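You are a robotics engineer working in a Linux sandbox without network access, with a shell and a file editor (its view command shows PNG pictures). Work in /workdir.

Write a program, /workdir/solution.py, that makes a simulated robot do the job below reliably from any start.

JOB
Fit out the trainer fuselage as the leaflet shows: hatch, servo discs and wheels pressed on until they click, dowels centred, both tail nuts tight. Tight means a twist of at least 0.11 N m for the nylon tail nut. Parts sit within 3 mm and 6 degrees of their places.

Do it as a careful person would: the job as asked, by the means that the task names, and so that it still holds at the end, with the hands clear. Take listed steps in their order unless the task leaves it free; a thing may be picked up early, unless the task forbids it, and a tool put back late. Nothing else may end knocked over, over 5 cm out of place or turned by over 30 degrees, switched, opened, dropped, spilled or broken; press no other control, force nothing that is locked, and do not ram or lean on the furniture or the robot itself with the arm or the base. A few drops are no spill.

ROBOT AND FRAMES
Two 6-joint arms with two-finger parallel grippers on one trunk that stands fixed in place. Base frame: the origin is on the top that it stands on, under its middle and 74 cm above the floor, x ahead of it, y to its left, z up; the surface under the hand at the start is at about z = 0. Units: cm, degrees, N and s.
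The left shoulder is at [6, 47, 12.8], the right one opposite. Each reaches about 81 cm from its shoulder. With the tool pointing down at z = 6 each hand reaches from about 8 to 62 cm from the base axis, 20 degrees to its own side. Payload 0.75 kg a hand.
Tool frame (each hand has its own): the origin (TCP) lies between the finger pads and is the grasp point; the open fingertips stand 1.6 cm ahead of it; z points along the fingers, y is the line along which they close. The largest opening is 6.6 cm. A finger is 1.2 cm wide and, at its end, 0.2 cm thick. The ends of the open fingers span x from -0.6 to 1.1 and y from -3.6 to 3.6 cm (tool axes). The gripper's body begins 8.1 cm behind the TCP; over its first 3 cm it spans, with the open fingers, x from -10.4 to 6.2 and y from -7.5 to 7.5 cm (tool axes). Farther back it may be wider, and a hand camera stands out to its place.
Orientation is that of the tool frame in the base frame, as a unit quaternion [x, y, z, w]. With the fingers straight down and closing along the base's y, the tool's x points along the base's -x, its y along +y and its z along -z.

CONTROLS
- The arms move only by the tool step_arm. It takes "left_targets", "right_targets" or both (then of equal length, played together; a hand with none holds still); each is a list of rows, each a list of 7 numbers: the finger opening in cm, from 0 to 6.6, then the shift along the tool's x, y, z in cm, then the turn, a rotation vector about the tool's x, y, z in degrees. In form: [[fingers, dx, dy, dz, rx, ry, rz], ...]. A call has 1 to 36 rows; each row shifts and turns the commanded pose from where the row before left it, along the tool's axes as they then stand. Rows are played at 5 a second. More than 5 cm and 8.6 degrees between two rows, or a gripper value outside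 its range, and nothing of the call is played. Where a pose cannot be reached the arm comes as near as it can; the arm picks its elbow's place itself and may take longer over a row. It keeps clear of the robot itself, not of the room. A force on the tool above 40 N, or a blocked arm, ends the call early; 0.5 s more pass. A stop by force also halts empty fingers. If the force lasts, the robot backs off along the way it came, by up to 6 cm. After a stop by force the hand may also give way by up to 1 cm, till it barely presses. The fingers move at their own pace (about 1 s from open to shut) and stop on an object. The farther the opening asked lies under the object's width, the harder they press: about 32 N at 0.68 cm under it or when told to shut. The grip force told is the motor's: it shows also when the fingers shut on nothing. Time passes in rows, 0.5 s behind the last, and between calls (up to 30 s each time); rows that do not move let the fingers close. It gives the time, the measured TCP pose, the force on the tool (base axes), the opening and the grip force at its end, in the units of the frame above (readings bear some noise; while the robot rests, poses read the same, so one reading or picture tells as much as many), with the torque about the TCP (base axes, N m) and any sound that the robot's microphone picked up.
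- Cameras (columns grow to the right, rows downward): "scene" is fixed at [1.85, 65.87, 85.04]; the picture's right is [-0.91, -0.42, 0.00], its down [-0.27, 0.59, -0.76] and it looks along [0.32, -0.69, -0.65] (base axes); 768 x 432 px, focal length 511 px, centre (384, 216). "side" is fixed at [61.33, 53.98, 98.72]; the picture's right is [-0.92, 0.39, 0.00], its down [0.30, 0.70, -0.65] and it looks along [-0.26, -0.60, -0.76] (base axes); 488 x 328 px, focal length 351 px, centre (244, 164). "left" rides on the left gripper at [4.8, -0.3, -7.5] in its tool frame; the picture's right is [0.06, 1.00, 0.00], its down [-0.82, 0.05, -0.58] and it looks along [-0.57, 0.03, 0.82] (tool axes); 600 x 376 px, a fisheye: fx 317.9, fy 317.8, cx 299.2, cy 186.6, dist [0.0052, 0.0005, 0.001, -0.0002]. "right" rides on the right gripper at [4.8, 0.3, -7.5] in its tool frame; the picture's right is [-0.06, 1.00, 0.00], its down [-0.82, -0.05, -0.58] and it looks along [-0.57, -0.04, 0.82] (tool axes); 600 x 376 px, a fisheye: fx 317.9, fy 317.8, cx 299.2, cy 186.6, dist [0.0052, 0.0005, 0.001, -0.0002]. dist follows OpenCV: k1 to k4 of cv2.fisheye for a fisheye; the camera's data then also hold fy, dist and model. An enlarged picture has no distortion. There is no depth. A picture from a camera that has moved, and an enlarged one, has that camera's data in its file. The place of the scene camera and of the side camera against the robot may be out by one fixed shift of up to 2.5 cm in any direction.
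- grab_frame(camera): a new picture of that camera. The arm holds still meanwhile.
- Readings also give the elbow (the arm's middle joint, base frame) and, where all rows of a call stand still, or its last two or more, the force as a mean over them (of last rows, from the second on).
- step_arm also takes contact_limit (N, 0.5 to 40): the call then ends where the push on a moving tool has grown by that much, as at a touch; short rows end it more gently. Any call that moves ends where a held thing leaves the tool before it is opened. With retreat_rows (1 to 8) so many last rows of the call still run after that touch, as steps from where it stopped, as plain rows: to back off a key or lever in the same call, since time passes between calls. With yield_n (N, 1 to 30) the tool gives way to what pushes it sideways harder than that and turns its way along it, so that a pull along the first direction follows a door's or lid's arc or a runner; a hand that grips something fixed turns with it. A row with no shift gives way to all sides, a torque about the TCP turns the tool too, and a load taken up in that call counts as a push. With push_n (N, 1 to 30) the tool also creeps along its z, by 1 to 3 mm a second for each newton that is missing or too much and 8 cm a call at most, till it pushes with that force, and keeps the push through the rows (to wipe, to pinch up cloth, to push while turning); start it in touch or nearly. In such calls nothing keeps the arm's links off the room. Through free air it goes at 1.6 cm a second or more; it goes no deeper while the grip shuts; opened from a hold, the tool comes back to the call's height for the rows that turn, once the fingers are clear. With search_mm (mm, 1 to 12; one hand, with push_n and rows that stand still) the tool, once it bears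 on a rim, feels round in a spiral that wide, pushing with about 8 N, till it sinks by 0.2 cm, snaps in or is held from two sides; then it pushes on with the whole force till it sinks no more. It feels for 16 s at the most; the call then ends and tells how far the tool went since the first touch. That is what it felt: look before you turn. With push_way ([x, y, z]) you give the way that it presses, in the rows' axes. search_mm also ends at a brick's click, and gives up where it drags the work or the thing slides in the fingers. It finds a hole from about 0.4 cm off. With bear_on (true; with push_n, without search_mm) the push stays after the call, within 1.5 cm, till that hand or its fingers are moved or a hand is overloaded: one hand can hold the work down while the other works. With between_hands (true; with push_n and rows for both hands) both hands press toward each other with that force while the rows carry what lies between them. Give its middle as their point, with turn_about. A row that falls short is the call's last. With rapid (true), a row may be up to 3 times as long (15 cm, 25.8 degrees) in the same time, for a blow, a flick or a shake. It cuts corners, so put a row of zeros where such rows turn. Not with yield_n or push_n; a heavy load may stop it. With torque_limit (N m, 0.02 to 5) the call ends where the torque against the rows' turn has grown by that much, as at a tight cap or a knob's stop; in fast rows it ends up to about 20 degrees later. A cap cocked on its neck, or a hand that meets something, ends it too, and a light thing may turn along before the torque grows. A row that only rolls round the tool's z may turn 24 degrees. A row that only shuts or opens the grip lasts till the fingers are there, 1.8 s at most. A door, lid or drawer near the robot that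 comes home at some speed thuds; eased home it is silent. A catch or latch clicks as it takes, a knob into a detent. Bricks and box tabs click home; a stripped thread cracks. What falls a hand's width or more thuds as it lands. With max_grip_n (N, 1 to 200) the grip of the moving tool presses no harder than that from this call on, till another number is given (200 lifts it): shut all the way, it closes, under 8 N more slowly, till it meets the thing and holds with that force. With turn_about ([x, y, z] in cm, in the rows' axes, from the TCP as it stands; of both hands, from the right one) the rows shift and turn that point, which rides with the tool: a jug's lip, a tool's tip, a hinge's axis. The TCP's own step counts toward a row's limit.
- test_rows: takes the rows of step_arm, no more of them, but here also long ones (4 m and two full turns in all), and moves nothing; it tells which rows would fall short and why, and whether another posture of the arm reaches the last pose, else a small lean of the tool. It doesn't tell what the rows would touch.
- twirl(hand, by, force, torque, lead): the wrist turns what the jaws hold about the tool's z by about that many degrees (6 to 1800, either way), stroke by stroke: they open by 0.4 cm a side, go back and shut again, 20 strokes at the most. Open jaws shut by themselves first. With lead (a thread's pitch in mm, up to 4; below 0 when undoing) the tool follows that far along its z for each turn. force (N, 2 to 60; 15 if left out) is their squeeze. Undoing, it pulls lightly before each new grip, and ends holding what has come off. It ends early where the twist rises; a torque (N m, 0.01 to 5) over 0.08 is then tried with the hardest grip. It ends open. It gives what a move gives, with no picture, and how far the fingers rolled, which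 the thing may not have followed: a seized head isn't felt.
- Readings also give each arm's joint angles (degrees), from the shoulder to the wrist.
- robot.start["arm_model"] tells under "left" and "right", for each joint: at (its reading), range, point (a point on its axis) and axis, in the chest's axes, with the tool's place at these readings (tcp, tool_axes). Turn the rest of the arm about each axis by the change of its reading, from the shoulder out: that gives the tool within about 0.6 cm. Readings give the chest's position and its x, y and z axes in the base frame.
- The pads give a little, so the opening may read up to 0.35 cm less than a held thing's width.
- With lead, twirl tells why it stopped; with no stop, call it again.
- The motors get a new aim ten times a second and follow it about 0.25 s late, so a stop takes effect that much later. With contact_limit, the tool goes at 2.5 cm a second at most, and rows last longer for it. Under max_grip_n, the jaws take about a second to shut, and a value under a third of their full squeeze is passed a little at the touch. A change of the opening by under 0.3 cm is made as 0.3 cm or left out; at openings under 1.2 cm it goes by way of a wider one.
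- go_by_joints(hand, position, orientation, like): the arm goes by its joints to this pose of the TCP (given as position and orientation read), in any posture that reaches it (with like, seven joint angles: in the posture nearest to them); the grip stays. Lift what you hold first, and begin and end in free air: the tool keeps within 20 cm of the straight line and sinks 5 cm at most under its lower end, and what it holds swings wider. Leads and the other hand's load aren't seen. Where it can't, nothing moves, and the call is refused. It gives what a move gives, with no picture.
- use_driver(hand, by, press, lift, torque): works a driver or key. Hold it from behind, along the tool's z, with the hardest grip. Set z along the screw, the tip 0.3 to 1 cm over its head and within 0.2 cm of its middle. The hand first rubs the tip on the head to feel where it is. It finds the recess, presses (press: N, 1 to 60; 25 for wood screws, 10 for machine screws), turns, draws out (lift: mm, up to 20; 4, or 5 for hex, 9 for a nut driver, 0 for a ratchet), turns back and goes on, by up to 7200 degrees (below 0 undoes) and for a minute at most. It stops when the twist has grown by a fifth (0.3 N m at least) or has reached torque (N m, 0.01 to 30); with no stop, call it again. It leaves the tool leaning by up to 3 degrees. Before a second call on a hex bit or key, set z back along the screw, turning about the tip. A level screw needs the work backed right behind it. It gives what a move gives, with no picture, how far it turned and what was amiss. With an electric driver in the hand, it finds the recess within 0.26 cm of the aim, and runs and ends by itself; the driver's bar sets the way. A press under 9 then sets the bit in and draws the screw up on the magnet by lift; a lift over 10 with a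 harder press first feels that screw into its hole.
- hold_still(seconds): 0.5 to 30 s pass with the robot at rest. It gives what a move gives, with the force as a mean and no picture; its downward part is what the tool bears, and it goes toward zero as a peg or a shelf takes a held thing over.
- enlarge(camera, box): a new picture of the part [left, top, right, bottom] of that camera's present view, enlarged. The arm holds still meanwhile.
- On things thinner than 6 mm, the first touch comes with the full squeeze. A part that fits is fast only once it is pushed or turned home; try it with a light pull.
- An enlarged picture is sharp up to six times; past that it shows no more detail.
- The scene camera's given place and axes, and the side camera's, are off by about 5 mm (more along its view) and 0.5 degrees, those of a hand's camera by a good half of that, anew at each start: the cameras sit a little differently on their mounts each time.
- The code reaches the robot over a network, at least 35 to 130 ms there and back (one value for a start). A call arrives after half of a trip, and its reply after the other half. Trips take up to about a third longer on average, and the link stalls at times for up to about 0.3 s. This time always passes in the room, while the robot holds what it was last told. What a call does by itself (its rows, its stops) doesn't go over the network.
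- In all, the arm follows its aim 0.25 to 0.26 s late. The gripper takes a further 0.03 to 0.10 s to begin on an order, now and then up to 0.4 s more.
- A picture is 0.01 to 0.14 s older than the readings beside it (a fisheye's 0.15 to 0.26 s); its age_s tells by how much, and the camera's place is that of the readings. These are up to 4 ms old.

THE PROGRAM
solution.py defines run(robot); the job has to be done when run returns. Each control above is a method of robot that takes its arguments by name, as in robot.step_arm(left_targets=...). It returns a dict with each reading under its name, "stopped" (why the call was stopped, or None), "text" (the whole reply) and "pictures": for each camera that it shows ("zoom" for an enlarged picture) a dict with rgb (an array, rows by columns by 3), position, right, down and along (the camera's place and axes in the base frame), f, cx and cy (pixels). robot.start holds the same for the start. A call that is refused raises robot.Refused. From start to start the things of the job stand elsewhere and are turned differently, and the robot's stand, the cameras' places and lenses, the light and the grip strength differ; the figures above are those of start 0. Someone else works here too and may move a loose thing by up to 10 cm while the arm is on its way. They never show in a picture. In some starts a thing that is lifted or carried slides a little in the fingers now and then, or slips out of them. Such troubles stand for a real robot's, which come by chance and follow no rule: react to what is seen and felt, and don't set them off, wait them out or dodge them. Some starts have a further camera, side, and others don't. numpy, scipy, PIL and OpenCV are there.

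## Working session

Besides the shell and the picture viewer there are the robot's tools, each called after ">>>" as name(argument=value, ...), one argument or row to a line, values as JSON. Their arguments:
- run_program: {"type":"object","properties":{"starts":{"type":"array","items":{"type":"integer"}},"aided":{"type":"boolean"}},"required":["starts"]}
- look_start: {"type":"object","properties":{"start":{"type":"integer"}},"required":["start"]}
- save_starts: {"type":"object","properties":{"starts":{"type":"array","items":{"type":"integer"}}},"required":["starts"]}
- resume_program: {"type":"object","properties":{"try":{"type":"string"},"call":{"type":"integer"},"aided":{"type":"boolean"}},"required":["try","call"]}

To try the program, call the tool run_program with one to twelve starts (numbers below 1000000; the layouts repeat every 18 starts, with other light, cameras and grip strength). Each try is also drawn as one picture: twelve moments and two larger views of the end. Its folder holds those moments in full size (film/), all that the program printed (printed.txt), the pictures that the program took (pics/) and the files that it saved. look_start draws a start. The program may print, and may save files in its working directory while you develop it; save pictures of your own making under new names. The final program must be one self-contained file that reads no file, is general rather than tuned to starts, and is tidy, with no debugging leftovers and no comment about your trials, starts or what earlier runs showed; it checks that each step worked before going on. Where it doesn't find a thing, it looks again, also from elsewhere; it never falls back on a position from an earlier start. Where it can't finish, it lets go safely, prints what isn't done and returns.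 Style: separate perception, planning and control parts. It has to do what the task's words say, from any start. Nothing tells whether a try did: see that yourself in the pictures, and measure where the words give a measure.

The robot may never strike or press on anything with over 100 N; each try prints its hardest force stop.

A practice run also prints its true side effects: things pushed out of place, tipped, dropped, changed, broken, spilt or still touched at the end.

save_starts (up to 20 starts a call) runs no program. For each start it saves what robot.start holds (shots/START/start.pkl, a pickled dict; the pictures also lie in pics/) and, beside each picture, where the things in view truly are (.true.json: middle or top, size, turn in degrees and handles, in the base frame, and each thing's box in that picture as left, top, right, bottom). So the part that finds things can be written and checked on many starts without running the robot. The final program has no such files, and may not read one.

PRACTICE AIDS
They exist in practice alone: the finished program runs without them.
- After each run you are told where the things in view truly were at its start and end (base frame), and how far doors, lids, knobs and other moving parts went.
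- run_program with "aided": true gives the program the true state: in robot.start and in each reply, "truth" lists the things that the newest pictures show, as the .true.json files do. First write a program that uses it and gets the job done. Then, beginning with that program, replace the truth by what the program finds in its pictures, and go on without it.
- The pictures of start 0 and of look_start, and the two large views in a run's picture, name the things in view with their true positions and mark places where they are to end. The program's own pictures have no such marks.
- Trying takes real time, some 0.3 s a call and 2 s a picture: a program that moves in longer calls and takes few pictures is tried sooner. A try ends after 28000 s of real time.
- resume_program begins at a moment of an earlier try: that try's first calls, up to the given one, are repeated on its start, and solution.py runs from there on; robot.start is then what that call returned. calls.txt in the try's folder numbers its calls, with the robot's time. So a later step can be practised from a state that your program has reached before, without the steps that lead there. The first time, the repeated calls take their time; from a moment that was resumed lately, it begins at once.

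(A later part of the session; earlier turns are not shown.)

```bash
cd /workdir && cat src/10_geometry.py src/15_arm.py src/20_solids.py src/30_shapes.py src/32_parts.py
```

```text
import copy
import itertools

import cv2
import numpy as np
from scipy import ndimage
from scipy.spatial import ConvexHull
from scipy.spatial.transform import Rotation

# ======================================================================================================
# GEOMETRY  (centimetres and degrees; a pose is a 4 x 4 matrix)
# ======================================================================================================
UP = np.array([0.0, 0.0, 1.0])
RANDOM = np.random.default_rng(1)


def pose(position=(0, 0, 0), turn=None):
    matrix = np.eye(4)
    matrix[:3, 3] = position
    if turn is not None:
        matrix[:3, :3] = turn
    return matrix


def shift(x=0.0, y=0.0, z=0.0):
    return pose((x, y, z))


def spin(axis, degrees):
    """A turn about "x", "y", "z" or a unit vector."""
    axis = np.eye(3)["xyz".index(axis)] if isinstance(axis, str) else np.asarray(axis, float)
    return pose(turn=turn_matrix(axis * np.radians(degrees)))


def turn_matrix(vector):
    return cv2.Rodrigues(np.asarray(vector, float))[0]


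def turn_vector(matrix):
    return Rotation.from_matrix(matrix[:3, :3]).as_rotvec()


def inverse(matrix):
    return pose(-matrix[:3, :3].T @ matrix[:3, 3], matrix[:3, :3].T)


def apply(matrix, points):
    return np.asarray(points, float) @ matrix[:3, :3].T + matrix[:3, 3]


def unit(vector):
    vector = np.asarray(vector, float)
    return vector / np.maximum(np.linalg.norm(vector, axis=-1, keepdims=True), 1e-12)


def angle_between(first, second):
    return np.degrees(np.linalg.norm(turn_vector(inverse(first) @ second)))


def heading(matrix):
    return np.degrees(np.arctan2(matrix[1, 0], matrix[0, 0]))


def lean(matrix):
    return np.degrees(np.arccos(np.clip(matrix[2, 2], -1, 1)))


def wrap(degrees, period=360.0):
    return (degrees + period / 2) % period - period / 2


def blend(first, second, share):
    turn = first[:3, :3] @ turn_matrix(share * turn_vector(inverse(first) @ second))
    return pose(first[:3, 3] + share * (second[:3, 3] - first[:3, 3]), turn)


def twist_pose(twist):
    """The small motion [shift, turn in radians] as a pose."""
    return pose(twist[:3], turn_matrix(twist[3:]))


def pose_twist(matrix):
    return np.r_[matrix[:3, 3], turn_vector(matrix)]


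def adjoint(matrix):
    """Carries a twist from a frame into the frame in which that one has this pose."""
    turn, (x, y, z) = matrix[:3, :3], matrix[:3, 3]
    result = np.kron(np.eye(2), turn)
    result[:3, 3:] = np.array([[0, -z, y], [z, 0, -x], [-y, x, 0]]) @ turn
    return result


def doubt(shifts, turns, frame=None):
    """Covariance of a twist with these deviations (cm, degrees) along and about the axes of a frame."""
    spread = np.r_[np.broadcast_to(shifts, 3), np.radians(np.broadcast_to(turns, 3))]
    root = np.diag(spread) if frame is None else adjoint(frame) * spread
    return root @ root.T


def carried(covariance, frame):
    return adjoint(frame) @ covariance @ adjoint(frame).T



# ======================================================================================================
# KINEMATICS
# ======================================================================================================
class Kinematics:
    """Waist, shoulder, elbow and a roll-pitch-roll wrist, with the lengths and limits of the robot's arm model."""

    def __init__(self, start, side):
        model, joints = start["arm_model"][side], [0, 1, 3, 4, 5, 6]
        points = np.array(model["point"])
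        upper = points[3] - points[1]
        self.shoulder = points[1] + [0, 0, start["chest position"][2]]
        self.lengths = np.linalg.norm([upper, points[5] - points[3], model["tcp"] - points[5]], axis=1)
        self.bend = np.degrees(np.arctan2(np.cross(UP, upper) @ model["axis"][1], upper[2])) - model["at"][1]
        self.limits = np.array(model["range"])[joints]

    def frames(self, joints):
        """The frames of the six joints, then the tool's."""
        upper = self.lengths[0] * np.array([np.sin(np.radians(self.bend)), 0, np.cos(np.radians(self.bend))])
        links = [self.shoulder, 0 * UP, upper, self.lengths[1] * UP, 0 * UP, 0 * UP]
        frames = [np.eye(4)]
        for link, axis, angle in zip(links, "zyyzyz", joints):
            frames.append(frames[-1] @ pose(link) @ spin(axis, angle))
        return frames[1:] + [frames[-1] @ shift(z=self.lengths[2])]

    def tool(self, joints):
        return self.frames(joints)[-1]

    def twists(self, joints):
        """The motion of the tool, as a twist in the base frame, for one degree of each joint (columns)."""
        axes = [(frame[:3, 3], frame[:3, "xyz".index(axis)]) for frame, axis in zip(self.frames(joints), "zyyzyz")]
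        return np.radians([np.r_[np.cross(point, axis), axis] for point, axis in axes]).T

    def solve(self, tools):
        """Joint angles for tool poses, with the elbow up and the wrist bent down; NaN where they are too far."""
        upper, fore, hand = self.lengths
        x, y, z = np.moveaxis(tools[..., :3, 3] - hand * tools[..., :3, 2] - self.shoulder, -1, 0)
        waist, distance = np.arctan2(y, x), np.sqrt(x * x + y * y + z * z)
        with np.errstate(invalid="ignore"):
            fold = np.arccos((distance ** 2 - upper ** 2 - fore ** 2) / (2 * upper * fore))
        raised = np.arctan2(np.hypot(x, y), z) - np.arctan2(fore * np.sin(fold), upper + fore * np.cos(fold))
        c, s, cp, sp = np.cos(waist), np.sin(waist), np.cos(raised + fold), np.sin(raised + fold)
        forearm = np.moveaxis(np.array([[c * cp, s * cp, -sp], [-s, c, 0 * c], [c * sp, s * sp, cp]]), (0, 1), (-2, -1))
        w = forearm @ tools[..., :3, :3]
        wrist = np.arctan2(w[..., 1, 2], w[..., 0, 2]), np.arccos(w[..., 2, 2].clip(-1, 1)), np.arctan2(w[..., 2, 1], -w[..., 2, 0])
        return np.degrees(np.stack([waist, raised, fold, *wrist], axis=-1)) + [0, -self.bend, self.bend, 0, 0, 0]

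    @staticmethod
    def sweep(first, second):
        """Roughly how many centimetres the hand travels between two sets of joint angles."""
        return np.linalg.norm((second - first) * [0.85, 0.85, 0.7, 0.35, 0.35, 0.2])

    def slack(self, joints):
        """Degrees left to the nearest joint limit, stretched elbow or straight wrist; below zero out of reach."""
        low = np.maximum(self.limits[:, 0], [-110, -180, self.bend + 12, -110, 14, -180])
        high = np.minimum(self.limits[:, 1], [110, 180, 165, 110, 180, 180])
        return np.nan_to_num(np.minimum(joints - low, high - joints).min(-1), nan=-90)

# ======================================================================================================
# SHAPES: everything is a union of convex solids
# ======================================================================================================
COLOURS = {
    "mat": (90, 108, 100), "red": (170, 48, 44), "white": (215, 217, 217), "ply": (185, 165, 126),
    "brown": (82, 58, 42), "black": (36, 37, 38), "foam": (46, 46, 54), "navy": (24, 28, 66),
    "blue": (48, 76, 146), "yellow": (200, 158, 40), "slate": (66, 71, 76), "rack": (94, 106, 122),
    "cream": (218, 217, 202), "beech": (134, 102, 70), "brass": (140, 122, 80), "lining": (176, 174, 168),
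    "steel": (150, 152, 156), "hole": (70, 70, 70),
}
COLOUR_NAMES = list(COLOURS)
LOG_COLOURS = np.log(np.array(list(COLOURS.values())) + 20.0)
CHANGEABLE = np.array([name in ("steel", "brass", "hole") for name in COLOUR_NAMES])
DULL = np.array([name in ("steel", "hole", "lining", "slate") for name in COLOUR_NAMES])


class Solid:
    """The convex hull of points. `faces` gives other colours by outward direction; a solid that is not `traced`
    hides what lies behind it but its own outline is not looked for."""

    def __init__(self, points, colour, faces=(), traced=True):
        self.points = np.asarray(points, float)
        self.colour, self.faces, self.traced = colour, faces, traced
        self.planes = None

    def prepare(self):
        if self.planes is not None:
            return self
        hull = ConvexHull(self.points)
        _, first, face = np.unique(np.round(hull.equations, 5) + 0.0, axis=0, return_index=True, return_inverse=True)
        self.planes, face = hull.equations[first], face.ravel()
        facet, corner = np.nonzero(face[:, None] < face[hull.neighbors])
        self.ends = np.c_[hull.simplices[facet, (corner + 1) % 3], hull.simplices[facet, (corner + 2) % 3]]
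        self.sides = np.c_[face[facet], face[hull.neighbors[facet, corner]]]
        normals = self.planes[:, :3]
        self.sharp = np.sum(normals[self.sides[:, 0]] * normals[self.sides[:, 1]], axis=1) < 0.6
        self.paint = np.full(len(normals), COLOUR_NAMES.index(self.colour))
        for direction, colour in self.faces:
            self.paint[normals @ direction > 0.9] = COLOUR_NAMES.index(colour)
        self.centre = (self.points.min(0) + self.points.max(0)) / 2
        self.radius = np.linalg.norm(self.points - self.centre, axis=1).max()
        return self

    def moved(self, matrix, traced=None):
        other = copy.copy(self.prepare())
        other.points, other.centre = apply(matrix, self.points), apply(matrix, self.centre)
        normals = self.planes[:, :3] @ matrix[:3, :3].T
        other.planes = np.c_[normals, self.planes[:, 3] - normals @ matrix[:3, 3]]
        other.traced = self.traced if traced is None else self.traced and traced
        return other


def placed(solids, matrix, traced=None):
    return [solid.moved(matrix, traced) for solid in solids]


def span(size):
    return (-size / 2, size / 2) if np.isscalar(size) else size


def box(x, y, z, colour, rounding=0.0, **more):
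    """Each extent is a pair of bounds, or a width about zero."""
    low, high = np.sort([span(x), span(y), span(z)], axis=1).T
    signs = np.array(list(itertools.product((-1, 1), repeat=3)))
    corners = np.where(signs < 0, low + rounding, high - rounding)
    if rounding:
        octant = unit([p for p in itertools.product(range(5), repeat=3) if sum(p) == 4])
        corners = (corners[:, None] + rounding * signs[:, None] * octant).reshape(-1, 3)
    return Solid(corners, colour, **more)


def prism(outline, axis, bounds, colour, **more):
    return Solid([np.insert(np.array(p, float), "xyz".index(axis), b) for b in span(bounds) for p in outline], colour, **more)


def turned(profile, axis, centre, colour, sides=24, **more):
    """A turned solid from (radius, place along the axis) pairs; `centre` holds the two other coordinates."""
    angles = np.arange(sides) * 2 * np.pi / sides
    ring = np.c_[np.cos(angles), np.sin(angles)]
    points = [np.insert(ring * radius + centre, "xyz".index(axis), at, axis=1) for radius, at in profile]
    return Solid(np.vstack(points), colour, **more)


def rod(radius, axis, centre, bounds, colour, **more):
    return turned([(radius, at) for at in span(bounds)], axis, centre, colour, **more)


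def cast(solids, rays):
    """Depth, colour index and normal of what rays from the origin meet first."""
    depth, paint, normal = np.full(len(rays), np.inf), np.zeros(len(rays), int), np.zeros((len(rays), 3))
    directions = unit(rays)
    for solid in solids:
        reach = solid.centre @ solid.centre - solid.radius ** 2
        near = np.nonzero(directions @ solid.centre > np.sqrt(reach))[0] if reach > 0 else np.arange(len(rays))
        if not len(near):
            continue
        slope = rays[near] @ solid.planes[:, :3].T
        slope[slope == 0] = 1e-12
        crossing = -solid.planes[:, 3] / slope
        entries = np.where(slope < 0, crossing, -np.inf)
        face = entries.argmax(1)
        entry = entries[np.arange(len(near)), face]
        hit = (entry < np.where(slope > 0, crossing, np.inf).min(1)) & (entry > 0) & (entry < depth[near])
        depth[near[hit]], paint[near[hit]] = entry[hit], solid.paint[face[hit]]
        normal[near[hit]] = solid.planes[face[hit], :3]
    return depth, paint, normal


# The fuselage's frame: origin on the table under the firewall, x towards the nose, y to the aircraft's left.
RIM, TRAY, BAY_FLOOR, TAIL_SEAT = 13.0, 11.4, 8.2, 13.2
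POCKETS = ((-16.0, 1.55, 2.65), (-21.0, 1.45, 2.3), (-25.5, 1.05, 2.05), (-29.9, 1.05, 2.05), (-34.3, 1.05, 2.05))
DOWEL_HOLES, DOWEL_HEIGHT = (-13.4, -37.6), 12.1
STUD_X, STUD_Y, STUD_TOP = -55.35, 3.25, 15.45
AXLE_X, AXLE_Z, COLLAR_Y, AXLE_END = -9.5, 4.0, 8.8, 11.0
END_WALL, BACK_WALL, TAPE_LINE = -76.5, -30.5, 26.0


def fuselage_shape():
    tray = dict(z=(TRAY - 0.5, TRAY), colour="brown", faces=[(UP, "ply")])
    solids = [box(x, 7.2, (6, RIM), "ply") for x in ((-0.5, 0), (-12.5, -12), (-39, -38.5))]
    front = -12.5
    for x, half_length, half_width in POCKETS:
        solids.append(box((x + half_length, front), 7.2, **tray))
        front = x - half_length
        solids += [box((front, x + half_length), (side * half_width, side * 3.6), **tray) for side in (1, -1)]
    solids += [
        box((-38.5, front), 7.2, **tray),
        box((-23.5, -12.5), 7.2, (6, 9.9), "foam", traced=False),
        box((-38.5, -23.5), 7.2, (6, 6.4), "foam", traced=False),
        box((-12, -0.5), 7.2, (6, BAY_FLOOR), "ply"),
        box((-2.5, -2.0), 4.3, (BAY_FLOOR, 8.9), "black"),
        box((-11.7, -11.2), 4.3, (BAY_FLOOR, 8.9), "black"),
        Solid([(x, side * y, z) for x, y, heights in ((-39, 4, (6, RIM)), (-59.3, 0.9, (11, 12.92)))
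               for side in (1, -1) for z in heights], "red"),
        box((STUD_X - 3, STUD_X + 3), 9.04, (12.92, TAIL_SEAT), "ply"),
        box((-45.5, -1.5), 11.0, (0, 1), "brown"),
        rod(1.4, "z", (2.2, 0), (9, 14.4), "steel", sides=12, traced=False),
        box((0, 5.7), 3.6, (8, 11), "steel", traced=False),
        turned([(1.8, 5.7), (1.7, 6.85), (1.2, 8), (0.1, 9.2)], "x", (0, 10), "red", sides=16),
        prism([(-12.5, 10), (-6, 9), (6, 9), (12.5, 10), (6, 11), (-6, 11)], "x", (6.0, 6.8), "black", traced=False),
    ]
    for x in (-4.0, -32.5):
        solids.append(box((x - 0.75, x + 0.75), 8.0, (1, 6), "brown"))
        solids += [box((x - 0.75, x + 0.75), (side * 4.02, side * 5.2), (1, 8.5), "brown") for side in (1, -1)]
    for side in (1, -1):
        outward = np.array([0, side, 0])
        leg = (AXLE_X - 1.1, AXLE_X + 1.1)
        solids += [
            box((-39, 0), (side * 3.6, side * 4.01), (6, RIM), "ply", faces=[(outward, "white"), (-outward, "lining")]),
            box((-39, 0), (side * 4.0, side * 4.015), (8.72, 10.62), "red"),
            box((-39, 0), (side * 4.0, side * 4.015), (7.88, 8.32), "navy"),
            box((-5.23, -2.0), (side * 2.12, side * 2.63), (BAY_FLOOR, 8.9), "black"),
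            box((-11.7, -8.46), (side * 2.12, side * 2.63), (BAY_FLOOR, 8.9), "black"),
            turned([(0.2, TAIL_SEAT), (0.2, STUD_TOP - 0.15), (0.11, STUD_TOP)], "z", (STUD_X, side * STUD_Y), "steel", sides=12),
            prism([(side * 3.5, 6.1), (side * 8.5, 5.13), (side * 8.5, 4.83), (side * 3.5, 5.8)], "x", leg, "steel"),
            box(leg, (side * 8.2, side * 8.5), (3.0, 5.13), "steel"),
            rod(0.5, "y", (AXLE_X, AXLE_Z), (side * 8.5, side * COLLAR_Y), "steel", sides=16),
            turned([(0.19, side * COLLAR_Y), (0.19, side * (AXLE_END - 0.2)), (0.1, side * AXLE_END)], "y", (AXLE_X, AXLE_Z),
                   "steel", sides=12),
        ]
        solids += [rod(0.35, "y", (x, DOWEL_HEIGHT), (side * 3.595, side * 4.015), "hole") for x in DOWEL_HOLES]
    return solids


def bench_shape():
    """The table, the walls, the leaflets' stands and the other kit beyond the tape."""
    easel = [(-14.5, 0), (-14.5, 9), (-27, 41), (BACK_WALL, 41), (BACK_WALL, 0)]
    return [
        box((-90, 90), (-50, 70), (-9, 0), "mat"), box((-99, END_WALL), (-50, 90), (0, 120), "lining"),
        box((-90, 90), (-50, BACK_WALL), (0, 120), "lining"), prism(easel, "x", (-59.5, -16), "white"),
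        prism(easel, "x", (35, 80), "white"), box((TAPE_LINE + 2.5, 80), (-14, 22), (0, 4), "beech"),
        box((34, 80), (-14, 22), (0, 9), "black")]


class Kind:
    """A sort of thing. Its frame lies under its middle, x forward; it looks the same after `period` degrees about z.
    `mark` is the colour by which it is first noticed; `stand` is what it is laid out on, at the height `raised`."""

    def __init__(self, name, solids, mark, period=360, stand=(), raised=0.0):
        self.name, self.solids, self.mark, self.period = name, solids, COLOUR_NAMES.index(mark), period
        self.stand, self.rests = stand, [shift(z=raised)]
        self.points = np.vstack([solid.points for solid in solids])
        self.centre = (self.points.min(0) + self.points.max(0)) / 2
        self.radius = np.linalg.norm(self.points - self.centre, axis=1).max()
        self.marked_area = max(ConvexHull(solid.points[:, :2]).volume for solid in solids if solid.colour == mark)


def mirrored(outline):
    return [(x, side * y) for x, y in outline for side in (1, -1)]


def bore(radius, centre, top):
    return rod(radius, "z", centre, (top - 0.1, top + 0.004), "hole", sides=16)


SHAFT_Y, SHAFT_TOP, FLANGE = 1.0, 4.2, 2.62
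WHEEL_RADIUS, WHEEL_HALF_WIDTH, DOWEL_HALF_LENGTH = 2.75, 0.87, 5.8
TYRE = [(WHEEL_RADIUS - 0.6 + 0.6 * np.cos(a), WHEEL_HALF_WIDTH * np.sin(a)) for a in np.radians(np.arange(-90, 91, 22.5))]

FUSELAGE = Kind("fuselage", fuselage_shape(), "red")
TANK = Kind("tank", [
    box(8.6, 4, (0, 3.8), "cream", 0.6), rod(0.87, "x", (0, 2.38), (4.3, 4.8), "black"),
    prism([(2.41, 0), (1.01, 0.8), (1.01, -0.8)], "z", (3.7, 3.804), "red"),
    *[rod(0.16, "x", (y, 2.35), (4.3, 5.6), "brass", sides=8) for y in (0.4, -0.4)]], "cream")
HATCH = Kind("hatch", [
    box(12.4, 8, (0.48, 0.96), "red", 0.18), box(3.4, 1.6, (0.7, 2.2), "white", 0.26),
    box(10.8, 6.9, (0, 0.48), "ply", traced=False)], "red", 180)
PACK = Kind("battery pack", [box(3, 5.2, (0, 2.8), "yellow", 0.37)], "yellow", 180)
RECEIVER = Kind("receiver", [box(2.8, 4.5, (0, 1.8), "slate", 0.18), box(2.2, 3.8, (1.7, 1.82), "white")], "white", 180)
SERVO = Kind("servo", [
    box(2, 4, (0, 3.6), "blue", 0.15), box(1.9, 5.4, (FLANGE, 2.83), "blue"), rod(0.8, "z", (0, SHAFT_Y), (3.5, 3.8), "blue"),
    turned([(0.26, 3.8), (0.26, 4.12), (0.2, SHAFT_TOP)], "z", (0, SHAFT_Y), "brass", sides=12)], "blue")
DISC = Kind("servo disc", [
    turned([(1.16, 0.38), (1.2, 0.42), (1.2, 0.8), (1.16, 0.84)], "z", (0, 0), "white", sides=32),
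    rod(0.6, "z", (0, 0), (0, 0.38), "white"), turned([(0.3, 0.84), (0.24, 0.92)], "z", (0, 0), "steel", sides=16)], "white", 0)
DOWEL = Kind("dowel", [
    turned([(0.22, -DOWEL_HALF_LENGTH), (0.3, -5.68), (0.3, 5.68), (0.22, DOWEL_HALF_LENGTH)], "y", (0, 0), "beech", sides=12)],
    "beech", 180, [box(2, (side * 3, side * 4.1), (-1.9, -0.1), "rack") for side in (1, -1)] + [box(3.3, 8.2, (-1.9, -1.6), "rack")], 1.9)
TAILPLANE = Kind("tailplane", [
    prism(mirrored([(4.3, 0), (2.1, 12), (0.9, 13), (-2.5, 13), (-3.3, 12.2)]), "z", (0, 0.6), "white"),
    *[box((-3.2, 2.0), (side * 8.6, side * 11.4), (0.5, 0.604), "red") for side in (1, -1)],
    *[bore(0.26, (0, side * STUD_Y), 0.6) for side in (1, -1)]], "white", 360, [box(4, 16, (-1.8, 0), "rack")], 1.8)
FIN = Kind("fin", [
    box(4, 9, (0, 0.4), "brown", faces=[(UP, "ply")]),
    prism([(4.0, 0.4), (-0.2, 10.4), (-1.2, 11.2), (-3.6, 11.2), (-4.4, 10), (-3.8, 0.4)], "y", 0.52, "red"),
    box((-3.9, 0.5), 0.53, (6.78, 8.2), "white"), *[bore(0.26, (0, side * STUD_Y), 0.4) for side in (1, -1)]], "red")
NUT = Kind("tail nut", [rod(0.9, "z", (0, 0), (0, 1.1), "black"), bore(0.24, (0, 0), 1.1)], "black", 0)
WHEEL = Kind("wheel", [
    turned(TYRE, "y", (0, 0), "black"), rod(1.48, "y", (0, 0), 1.75, "lining"), rod(0.25, "y", (0, 0), 1.76, "hole", sides=12)],
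    "black", 180, [box(4.2, 2.9, (-3.05, -2.15), "rack"), box(8.6, 3.7, (-3.05, -2.75), "rack")], 3.05)


def finger_shape(opening):
    """Both fingers in the tool's frame."""
    root = [(-1.93, 0.49, -3.2), (1.73, 0.28, -3.2), (-2.1, 2.3, -3.2), (1.78, 2.36, -3.2)]
    tip = [(x, y, 1.6) for x in (-0.14, 0.87) for y in (-0.016, 0.15)]
    bulge = [(-2.57, 0.67, -5), (-2.57, 2.7, -5), (2.62, 0.8, -4.45), (2.62, 2.63, -4.45), (2.8, 0.8, -5.2), (2.8, 2.7, -5.2)]
    bulge += [(x, y, -8) for x in (-2, 2) for y in (0.45, 2.7)]
    return [Solid([(x, side * (y + opening / 2), z) for x, y, z in points], "black")
            for side in (1, -1) for points in (root + tip, root + bulge)]


def gripper_shape():
    """The gripper behind the fingers: rail, camera and its stalk, motor, the block on its back, and the wrist."""
    rail = prism([(-1.9, -8), (1.9, -8), (-3, -10.4), (2.8, -10.4)], "y", 15, "black")
    extents = [((2.8, 6.2), 2.8, (-9.7, -7.2)), ((-4, 1.5), 3.6, (-17, -10)), ((-11, -4), 5.6, (-14, -9.7)), (8, 8, (-24, -14))]
    return [rail] + [box(*extent, "black") for extent in extents]
```

```bash
cd /workdir && cat src/40_fit.py src/42_detect.py
```

```text
# ======================================================================================================
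# PERCEPTION: fitting the outline of a shape to pictures
# ======================================================================================================
class Picture:
    """A distortion-free picture with its lens data and the camera's pose as it is read."""

    def __init__(self, data):
        self.rgb, self.f, self.centre = data["rgb"], float(data["f"]), np.array([data["cx"], data["cy"]]) - 0.5
        self.size = np.array(self.rgb.shape[1::-1])
        axes = Rotation.from_matrix(np.array([data["right"], data["down"], data["along"]]).T).as_matrix()
        self.camera = pose(data["position"], axes)
        self.levels = {}

    def project(self, points):
        return points[..., :2] / np.maximum(points[..., 2:], 1e-3) * self.f + self.centre

    def rays(self, pixels):
        return np.concatenate([(pixels - self.centre) / self.f, np.ones(pixels.shape[:-1] + (1,))], axis=-1)

    def contains(self, pixels, margin=0):
        return np.all((pixels >= margin) & (pixels <= self.size - 1 - margin), axis=-1)

    def read(self, pixels, blur):
        """Colours at these pixels (rows x columns x 2) of the picture blurred by that much."""
        if blur not in self.levels:
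            self.levels[blur] = cv2.GaussianBlur(self.rgb.astype(np.float32), (0, 0), blur)
        return cv2.remap(self.levels[blur], pixels.astype(np.float32), None, cv2.INTER_LINEAR, borderMode=cv2.BORDER_REPLICATE)


def tone(log_colours):
    """Log colours as brightness and two hue values, the hue weighted as the more dependable."""
    return log_colours @ np.array([[0.33, 0.9, 0.5], [0.34, -0.9, 0.5], [0.33, 0.0, -1.0]], np.float32)


class Outline:
    """Points on the visible edges of solids (given in the camera's frame), with the change of colour due at each."""

    def __init__(self, picture, solids, count, scale=1.0):
        ends, source = [np.zeros((0, 2, 3))], [np.zeros((0, 3), int)]
        for index, solid in enumerate(solids):
            if solid.traced:
                facing = (solid.planes[:, 3] > 0)[solid.sides]
                pairs = solid.ends[(facing[:, 0] != facing[:, 1]) | (solid.sharp & facing[:, 0])]
                ends.append(solid.points[pairs])
                source.append(np.c_[np.full(len(pairs), index), pairs])
        ends, source = np.concatenate(ends), np.concatenate(source)
        low, high = self.clipped(picture, ends)
        along = ends[:, 1] - ends[:, 0]
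        first, last = ends[:, 0] + low[:, None] * along, ends[:, 0] + high[:, None] * along
        chord = picture.project(last) - picture.project(first)
        length = np.linalg.norm(chord, axis=1) * (high > low)
        total = np.r_[0, np.cumsum(length)]
        marks = np.arange(1.0, total[-1], max(2.5 * scale, total[-1] / (3 * count)))
        edge = np.searchsorted(total, marks) - 1
        share = (marks - total[edge]) / length[edge]
        share = share * first[edge, 2] / (share * first[edge, 2] + (1 - share) * last[edge, 2])
        share = low[edge] + share * (high - low)[edge]
        points = ends[edge, 0] + share[:, None] * along[edge]
        pixels, normals = picture.project(points), unit(chord[edge] @ [[0, 1], [-1, 0]])
        rays = picture.rays(np.concatenate([pixels, pixels + 1.2 * scale * normals, pixels - 1.2 * scale * normals]))
        depth, paint, face = (np.array(np.split(a, 3)) for a in cast(solids, rays))
        depth = np.minimum(depth, 1e3)
        gap = np.abs(np.sum(face[1] * (rays[2 * len(points):] * depth[2][:, None] - points), axis=1))
        crease = (np.sum(face[1] * face[2], axis=1) < 0.7) | (gap > 0.3)
        visible = (depth[0] > points[:, 2] - 0.04) & (depth[1:].min(0) > points[:, 2] - 0.5)
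        keep = visible & ((paint[1] != paint[2]) | crease)
        change = tone(LOG_COLOURS[paint[1]] - LOG_COLOURS[paint[2]]) * [0.6, 1, 1]
        contrast = np.linalg.norm(change, axis=1)
        self.known = ((contrast > 0.12) & ~CHANGEABLE[paint[1]] & ~CHANGEABLE[paint[2]])[keep]
        self.weight = np.where(self.known, np.clip(0.5 + contrast[keep], 0, 1), 0.45)
        self.change, self.source, self.share = unit(change)[keep], source[edge][keep], share[keep]
        self.picture, self.points, self.pixels, self.normals = picture, points[keep], pixels[keep], normals[keep]

    @staticmethod
    def clipped(picture, ends):
        """The stretch of each edge that lies in the picture."""
        (left, top, _), (right, bottom, _) = picture.rays(np.array([[3.0, 3.0], picture.size - 4.0]))
        inside = ends @ np.array([[1, 0, -left], [-1, 0, right], [0, 1, -top], [0, -1, bottom]]).T
        slope = inside[:, 1] - inside[:, 0]
        slope[slope == 0] = 1e-12
        crossing = -inside[:, 0] / slope
        return np.where(slope > 0, crossing, 0).max(1).clip(0, 1), np.where(slope < 0, crossing, 1).min(1).clip(0, 1)

    def gradient(self):
        """Pixels that each point moves across its edge, per centimetre along the camera's axes."""
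        flat = self.normals * self.picture.f / self.points[:, 2:]
        return np.c_[flat, -np.sum(flat * self.points[:, :2], axis=1) / self.points[:, 2]]

    def jacobian(self):
        gradient = self.gradient()
        return np.c_[gradient, np.cross(self.points, gradient)]

    def response(self, reach, scale):
        """How much the picture looks like the due edge at whole steps of `scale` pixels to either side."""
        steps = np.arange(-reach - 1, reach + 2) * scale
        pixels = self.pixels[:, None] + steps[:, None] * self.normals[:, None]
        tangent = (self.normals @ [[0, 1], [-1, 0]])[:, None] * scale
        colours = sum(self.picture.read(pixels + side * tangent, 0.7 * scale) for side in (-1, 0, 1)) / 3
        rise = tone((colours[:, 2:] - colours[:, :-2]) / (colours[:, 1:-1].mean(2, keepdims=True) + 20))
        plain = tone(colours[:, 2:] - colours[:, :-2])
        signed = np.einsum("ijk,ik->ij", rise, self.change)
        size = np.linalg.norm(rise, axis=2)
        strength = np.where(self.known[:, None], np.maximum(signed, 0.12 * size), size)
        sharpness = np.linalg.norm(plain, axis=2)
        return strength / (strength + 0.07) * self.picture.contains(pixels[:, 1:-1], 1), sharpness


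class Evidence:
    """The edges found across an outline's points: for each point, the best few offsets and their scores."""

    def __init__(self, outline, reach, scale):
        score, sharpness = outline.response(reach, scale)
        middle, before, after = sharpness[:, 1:-1], sharpness[:, :-2], sharpness[:, 2:]
        peaks = np.where((middle >= before) & (middle > after), score[:, 1:-1], 0)
        peaks = np.clip((peaks - 0.15) / 0.7, 0, 1)
        order = np.argsort(-peaks, axis=1)[:, :8]
        take = lambda values: np.take_along_axis(values, order, 1)
        vertex = 0.5 * (take(before) - take(after)) / np.minimum(take(before + after - 2 * middle), -1e-6)
        self.offsets = (order + 1 - reach + vertex.clip(-0.5, 0.5)) * scale
        self.scores = take(peaks)

    def match(self, predicted, width):
        """For each point the edge that goes best with the predicted offset, and how well."""
        merit = self.scores * np.exp(-0.5 * ((self.offsets - predicted[:, None]) / width[:, None]) ** 2)
        best, rows = merit.argmax(1), np.arange(len(merit))
        return self.offsets[rows, best], merit[rows, best]


class Fit:
    """A pose in the camera's frame, its covariance, and the share of the outline that the pictures bear out."""

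    def __init__(self, found, covariance, quality=0.0, count=0, surprise=0.0):
        self.pose, self.covariance, self.quality, self.count, self.surprise = found, covariance, quality, count, surprise

    def spread(self, point):
        """Deviation of the place of a point of the shape, in centimetres."""
        return np.sqrt(np.trace(carried(self.covariance, shift(*-apply(self.pose, point)))[:3, :3]))


def search(design, evidence, weight, scale):
    """Promising starts, in units of the prior's deviations, from a grid over its most telling directions."""
    _, sizes, axes = np.linalg.svd(design, full_matrices=False)
    sizes = sizes / np.sqrt(len(design))
    step = 1.5 * scale
    while np.prod(2 * np.floor(2.8 * sizes / step) + 1) > 6000:
        step *= 1.15
    ticks = [np.arange(-n, n + 1) * step / max(size, 1e-9) for size in sizes for n in [int(2.8 * size / step)]]
    grid = np.array(list(itertools.product(*ticks))) @ axes
    grid = grid[np.sum(grid ** 2, axis=1) < 13]
    some = np.arange(0, len(design), 1 + len(design) // 300)
    reach = int(np.abs(evidence.offsets).max() / scale) + 3
    offsets = np.arange(-reach, reach + 1) * scale
    field = (evidence.scores[some, :, None] * np.exp(-0.5 * ((evidence.offsets[some, :, None] - offsets) / step) ** 2)).max(1)
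    cells = np.rint(grid @ design[some].T / scale).astype(int).clip(-reach, reach) + reach
    merit = field[np.arange(len(some)), cells] @ weight[some] / weight[some].sum() - 0.003 * np.sum(grid ** 2, axis=1)
    starts = []
    for index in np.argsort(-merit)[:200]:
        if len(starts) < 6 and all(np.sqrt(np.mean((design @ (grid[index] - s)) ** 2)) > 2 * step for s in starts):
            starts.append(grid[index])
    return starts, step


def settle(design, evidence, weight, start, prior_offset, widths, noise):
    """Robust least squares from a start; gives the step, its information matrix and each point's merit."""
    step = start
    for width in widths:
        offsets, merit = evidence.match(design @ step, width * np.ones(len(design)))
        share = weight * merit / noise ** 2
        information = design.T @ (design * share[:, None]) + np.eye(len(step))
        step = np.linalg.solve(information, design.T @ (share * offsets) - prior_offset)
    return step, information, evidence.match(design @ step, widths[-1] * np.ones(len(design)))[1]


def fit(pictures, solids, guess, covariance, others=(), count=450):
    """Fits solids to pictures taken from one place. `guess` is their pose in the camera's frame, `covariance` that of
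    a twist in that frame, and `others` are solids in that frame which may hide them or lie behind them."""
    values, vectors = np.linalg.eigh(covariance)
    root = vectors * np.sqrt(np.maximum(values, 1e-14))
    others = placed(others, np.eye(4), traced=False)
    found, state, left, result = guess, np.zeros(6), np.eye(6), Fit(guess, covariance)
    calm = 0
    for _ in range(9):
        scene = placed(solids, found) + others
        outlines = [o for o in (Outline(p, scene, count) for p in pictures) if len(o.points)]
        if sum(len(o.points) for o in outlines) < 15:
            return Fit(guess, covariance)
        design = np.vstack([o.jacobian() for o in outlines]) @ root
        motion = np.sqrt(np.mean(np.sum((design @ left) ** 2, axis=1)))
        scale = 1 if motion < 6 else 2 if motion < 20 else 3 if motion < 40 else 5
        reach = int(np.clip(3.2 * motion / scale + 4, 5, 60))
        parts = [Evidence(o, reach, scale) for o in outlines]
        evidence, weight = parts[0], np.concatenate([o.weight for o in outlines])
        evidence.offsets, evidence.scores = np.vstack([e.offsets for e in parts]), np.vstack([e.scores for e in parts])
        noise = 0.35 * scale * np.sqrt(max(1.0, len(design) / 40))
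        starts, width = search(design @ left, evidence, weight, scale) if motion > 2 else ([np.zeros(6)], 1.5)
        widths = np.geomspace(1.3 * width, 0.9 * scale, 7)
        trials = [settle(design, evidence, weight, left @ start, state, widths, noise) for start in starts]
        step, information, merit = max(trials, key=lambda t: t[2] @ weight / weight.sum() - 0.004 * np.sum((state + t[0]) ** 2))
        state = state + step
        found = twist_pose(root @ step) @ found
        moved = np.sqrt(np.mean((design @ step) ** 2))
        result = Fit(found, root @ np.linalg.inv(information) @ root.T, merit @ weight / weight.sum(), len(design), np.linalg.norm(state))
        calm = calm + 1 if scale == 1 and moved < 1.0 else 0
        if calm >= 2 or (calm and moved < 0.25):
            break
        left = left * min(0.6, max(0.3 * moved, 0.7 * scale) / max(motion, 1e-6))
    return result


# ======================================================================================================
# PERCEPTION: noticing things by their colours
# ======================================================================================================
WORK_AREA = np.array([[END_WALL, BACK_WALL], [TAPE_LINE + 2, 46]])


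def within(points, area):
    return np.all((points[..., :2] > area[0]) & (points[..., :2] < area[1]), axis=-1)


class Colouring:
    """How much each pixel looks like each colour of the kit, once the light is judged from the mat."""

    def __init__(self, picture, camera, hiding=()):
        """`camera` is the camera's pose over the table; what the solids `hiding` (in its frame) cover is left out."""
        self.picture, self.camera, self.palette, self.maps = picture, camera, tone(LOG_COLOURS), {}
        self.clear = np.ones(picture.rgb.shape[:2], np.uint8)
        for solid in hiding:
            if solid.points[:, 2].max() > 1:
                corners = picture.project(np.maximum(solid.points, [-np.inf, -np.inf, 1]))
                cv2.fillConvexPoly(self.clear, cv2.convexHull(corners.astype(np.int32)), 0)
        tones = tone(np.log(cv2.GaussianBlur(picture.rgb.astype(np.float32), (0, 0), 1.0) + 20))
        coarse = tones[::6, ::6]
        spots = self.spot(np.stack(np.meshgrid(*[np.arange(0, n, 6) for n in picture.size]), axis=-1), 0)
        table = within(spots, WORK_AREA) & (self.clear[::6, ::6] > 0)
        mat = self.commonest(coarse[table] if table.sum() > 200 else coarse.reshape(-1, 3), self.palette[0])
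        bare = np.exp(-0.5 * np.sum(((coarse - mat) / [0.3, 0.03, 0.04]) ** 2, axis=2))
        light = cv2.GaussianBlur(bare[..., None] * (coarse - mat), (0, 0), 9) / (cv2.GaussianBlur(bare, (0, 0), 9)[..., None] + 0.02)
        change = tones - cv2.resize((mat + light).astype(np.float32), tuple(picture.size))
        self.tones = change + self.palette[0].astype(np.float32)
        bright, green, blue = np.moveaxis(cv2.GaussianBlur(change, (0, 0), 1.0), -1, 0)
        misfit = (bright / np.where(bright > 0, 0.3, 0.9)) ** 2 + (green / 0.05) ** 2 + (blue / np.where(blue > 0, 0.08, 0.25)) ** 2
        self.ground = 1 / (1 + misfit ** 3)

    def spot(self, pixels, height):
        """Where the rays through these pixels come down to that height."""
        rays = self.picture.rays(pixels) @ self.camera[:3, :3].T
        return self.camera[:3, 3] + rays * (height - self.camera[2, 3]) / np.minimum(rays[..., 2:], -1e-3)

    @staticmethod
    def commonest(tones, usual):
        trials, voters = tones[::1 + len(tones) // 200], tones[::1 + len(tones) // 1500]
        votes = np.exp(-0.5 * np.sum(((trials[:, None] - voters) / [0.15, 0.025, 0.03]) ** 2, axis=2)).sum(1)
        best = trials[np.argmax(votes * np.exp(-0.5 * np.sum(((trials - usual) / [0.6, 0.1, 0.25]) ** 2, axis=1)))]
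        weights = np.exp(-0.5 * np.sum(((tones - best) / [0.2, 0.03, 0.04]) ** 2, axis=1))
        return weights @ tones / weights.sum()

    def likeness(self, colour):
        """From 0 to 1 for each pixel; the more a colour stands out from the mat, the more it may vary."""
        if colour not in self.maps:
            contrast = np.abs(self.palette[colour] - self.palette[0])
            spread = np.array([0.2, 0.05, 0.06]) + [0.25, 0.22, 0.22] * np.r_[contrast[0], [np.hypot(*contrast[1:])] * 2]
            misfit = ((self.tones - self.palette[colour]) / (spread * (2.2 if CHANGEABLE[colour] else 1))).astype(np.float32)
            self.maps[colour] = (1 - self.ground) / (1 + (np.einsum("ijk,ijk->ij", misfit, misfit) / 5) ** 3)
        return self.maps[colour]


class Template:
    """The colours due at points of a thing, as seen from a place, and the points round it that lie off it."""

    def __init__(self, kind, eye, count=200):
        view = pose(eye, Rotation.align_vectors([kind.centre - eye], [UP])[0].as_matrix())
        corners = apply(inverse(view), kind.points)
        flat, distance = corners[:, :2] / corners[:, 2:], np.linalg.norm(kind.centre - eye)
        rim = 0.6 / distance
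        low, high = flat.min(0) - 1.2 * rim, flat.max(0) + 1.2 * rim
        step = min(np.sqrt(np.prod(high - low)) / 24, 0.5 / distance)
        grid = np.stack(np.meshgrid(np.arange(low[0], high[0], step), np.arange(low[1], high[1], step)), axis=-1)
        rays = np.c_[grid.reshape(-1, 2), np.ones(grid[..., 0].size)]
        depth, paint, _ = cast(placed(kind.solids, inverse(view)), rays)
        hit = np.isfinite(depth)
        gap, nearest = ndimage.distance_transform_edt(~hit.reshape(grid.shape[:2]), return_indices=True)
        nearest = np.ravel_multi_index(nearest, gap.shape).ravel()
        groups = np.where(hit, paint + 1, 0)
        keep = np.nonzero((gap.ravel() * step <= rim * 1.01) & ~(hit & DULL[paint]))[0]
        chance = np.bincount(groups[keep])[groups[keep]] ** -0.5
        keep = RANDOM.choice(keep, count, p=chance / chance.sum())
        self.points = apply(view, rays[keep] * depth[nearest[keep], None])
        self.colours, self.inside = paint[nearest[keep]], hit[keep]

    def scores(self, colouring, poses, least_seen=0.85):
        """From 0 to 1, for the thing at each of these poses over the table."""
        picture, views = colouring.picture, inverse(colouring.camera) @ poses
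        pixels = picture.project(self.points @ views[:, :3, :3].transpose(0, 2, 1) + views[:, None, :3, 3])
        columns, rows = np.moveaxis(np.rint(pixels).clip(0, picture.size - 1).astype(int), -1, 0)
        seen = picture.contains(pixels) & (colouring.clear[rows, columns] > 0)
        likeness = np.empty(seen.shape)
        for colour in np.unique(self.colours):
            some = self.colours == colour
            likeness[:, some] = colouring.likeness(colour)[rows[:, some], columns[:, some]]
        inside, outside = seen & self.inside, seen & ~self.inside
        filled = np.sum(likeness * inside, axis=1) / (inside.sum(1) + 1)
        spilt = np.sum((0.6 * likeness + 0.4 - 0.4 * colouring.ground[rows, columns]) * outside, axis=1) / (outside.sum(1) + 1)
        return filled * (1 - spilt) * np.minimum(1, seen.mean(1) / least_seen)


def on_table(places):
    """Poses from rows of x, y and heading."""
    poses = np.tile(np.eye(4), (len(places), 1, 1))
    poses[:, :3, :3] = Rotation.from_rotvec(np.radians(places[:, 2:]) * UP).as_matrix()
    poses[:, :2, 3] = places[:, :2]
    return poses


def climb(score, place, spread):
    """A random search for the best x, y and heading near a place, in steps along the thing's own axes."""
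    for shrink in (1, 1, 0.7, 0.5, 0.35, 0.2):
        steps = RANDOM.normal(size=(50, 3)) * (RANDOM.random((50, 3)) < 0.6) * spread * shrink
        places = np.vstack([place, place + apply(spin("z", place[2]), steps)])
        values = score(places)
        place = places[values.argmax()]
    return values.max(), place


def blobs(colouring, colour, area):
    """Pixels where about that many square pixels of a colour lie together."""
    likeness = colouring.likeness(colour) * colouring.clear
    _, _, stats, centres = cv2.connectedComponentsWithStats((likeness > 0.5).astype(np.uint8))
    misfit = np.abs(np.log(stats[1:, cv2.CC_STAT_AREA] / area))
    found = [centres[1 + i] for i in np.argsort(misfit)[:10] if misfit[i] < 1.5]
    small, width = cv2.resize(likeness, None, fx=0.25, fy=0.25, interpolation=cv2.INTER_AREA), np.sqrt(area) / 12
    peaks = cv2.GaussianBlur(small, (0, 0), width) - cv2.GaussianBlur(small, (0, 0), 2.5 * width)
    rows, columns = np.nonzero((peaks == ndimage.maximum_filter(peaks, 2 * int(2 * width) + 1)) & (peaks > 0.15))
    for index in np.argsort(-peaks[rows, columns])[:5]:
        pixel = np.array([columns[index], rows[index]]) * 4 + 1.5
        if all(np.linalg.norm(pixel - other) > 0.5 * np.sqrt(area) for other in found):
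            found.append(pixel)
    return found


def notice(kind, rest, colouring):
    """Scores and poses of what looks like this kind, lying on the table in that way."""
    camera, eye, found = colouring.camera, colouring.camera[:3, 3], []
    height = apply(rest, kind.centre)[2]
    area = kind.marked_area * (colouring.picture.f * camera[2, 2] / (eye[2] - height)) ** 2
    for pixel in blobs(colouring, kind.mark, area):
        spot = colouring.spot(pixel, height)
        if not within(spot, WORK_AREA):
            continue
        trials = []
        for turn in np.arange(0, kind.period or 1, 20 if kind.radius < 5 else 12):
            start = shift(*spot[:2]) @ spin("z", turn) @ rest
            template = Template(kind, apply(inverse(start), eye))
            score = lambda places, template=template: template.scores(colouring, on_table(places) @ rest)
            marks = apply(start, template.points[template.inside & (template.colours == kind.mark)])
            if len(marks):
                marks = np.vstack([marks.mean(0), marks[:24]])
                moves = colouring.spot(pixel, marks[:, 2:]) - marks
                places = np.c_[spot[:2] + moves[:, :2], np.full(len(marks), turn)]
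                values = score(places)
                trials.append((values.max(), score, places[values.argmax()]))
        spread = np.r_[0.2 + 0.07 * np.ptp(apply(rest, kind.points), axis=0)[:2], 6]
        best = [climb(score, place, spread) for value, score, place in sorted(trials, key=lambda t: -t[0])[:4] if value > 0.15]
        found += [(value, on_table(place[None])[0] @ rest) for value, place in best if value > 0.35]
    return sorted(found, key=lambda f: -f[0])


def notice_fuselage(colouring, reach, hiding=()):
    """The pose of what looks most like the fuselage, or like a good part of it, within an x, y and heading."""
    ticks = [np.arange(-size, size + 0.1, step) for size, step in zip(reach, (1.5, 1.5, 4))]
    places, view = np.array(list(itertools.product(*ticks))), inverse(colouring.camera)
    template = Template(FUSELAGE, FUSELAGE.centre + 100 * unit(colouring.camera[:3, 3] - FUSELAGE.centre), 600)
    score = lambda some: template.scores(colouring, on_table(some), 0.25)
    values = np.concatenate([score(some) for some in np.array_split(places, 1 + len(places) // 300)])
    found = []
    for _ in range(5):
        start = places[values.argmax()]
        values[np.linalg.norm(places[:, :2] - start[:2], axis=1) < 3.1] = 0
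        value, place = climb(score, start, np.array([0.8, 0.8, 1.5]))
        where = on_table(place[None])[0]
        leeway = doubt(0.4, 2) + doubt([1, 1, 0.5], [0, 0, 2], view @ where @ pose(FUSELAGE.centre))
        found.append((value * fit([colouring.picture], FUSELAGE.solids, view @ where, leeway, hiding).quality, where))
    return max(found, key=lambda f: f[0])[1]
```

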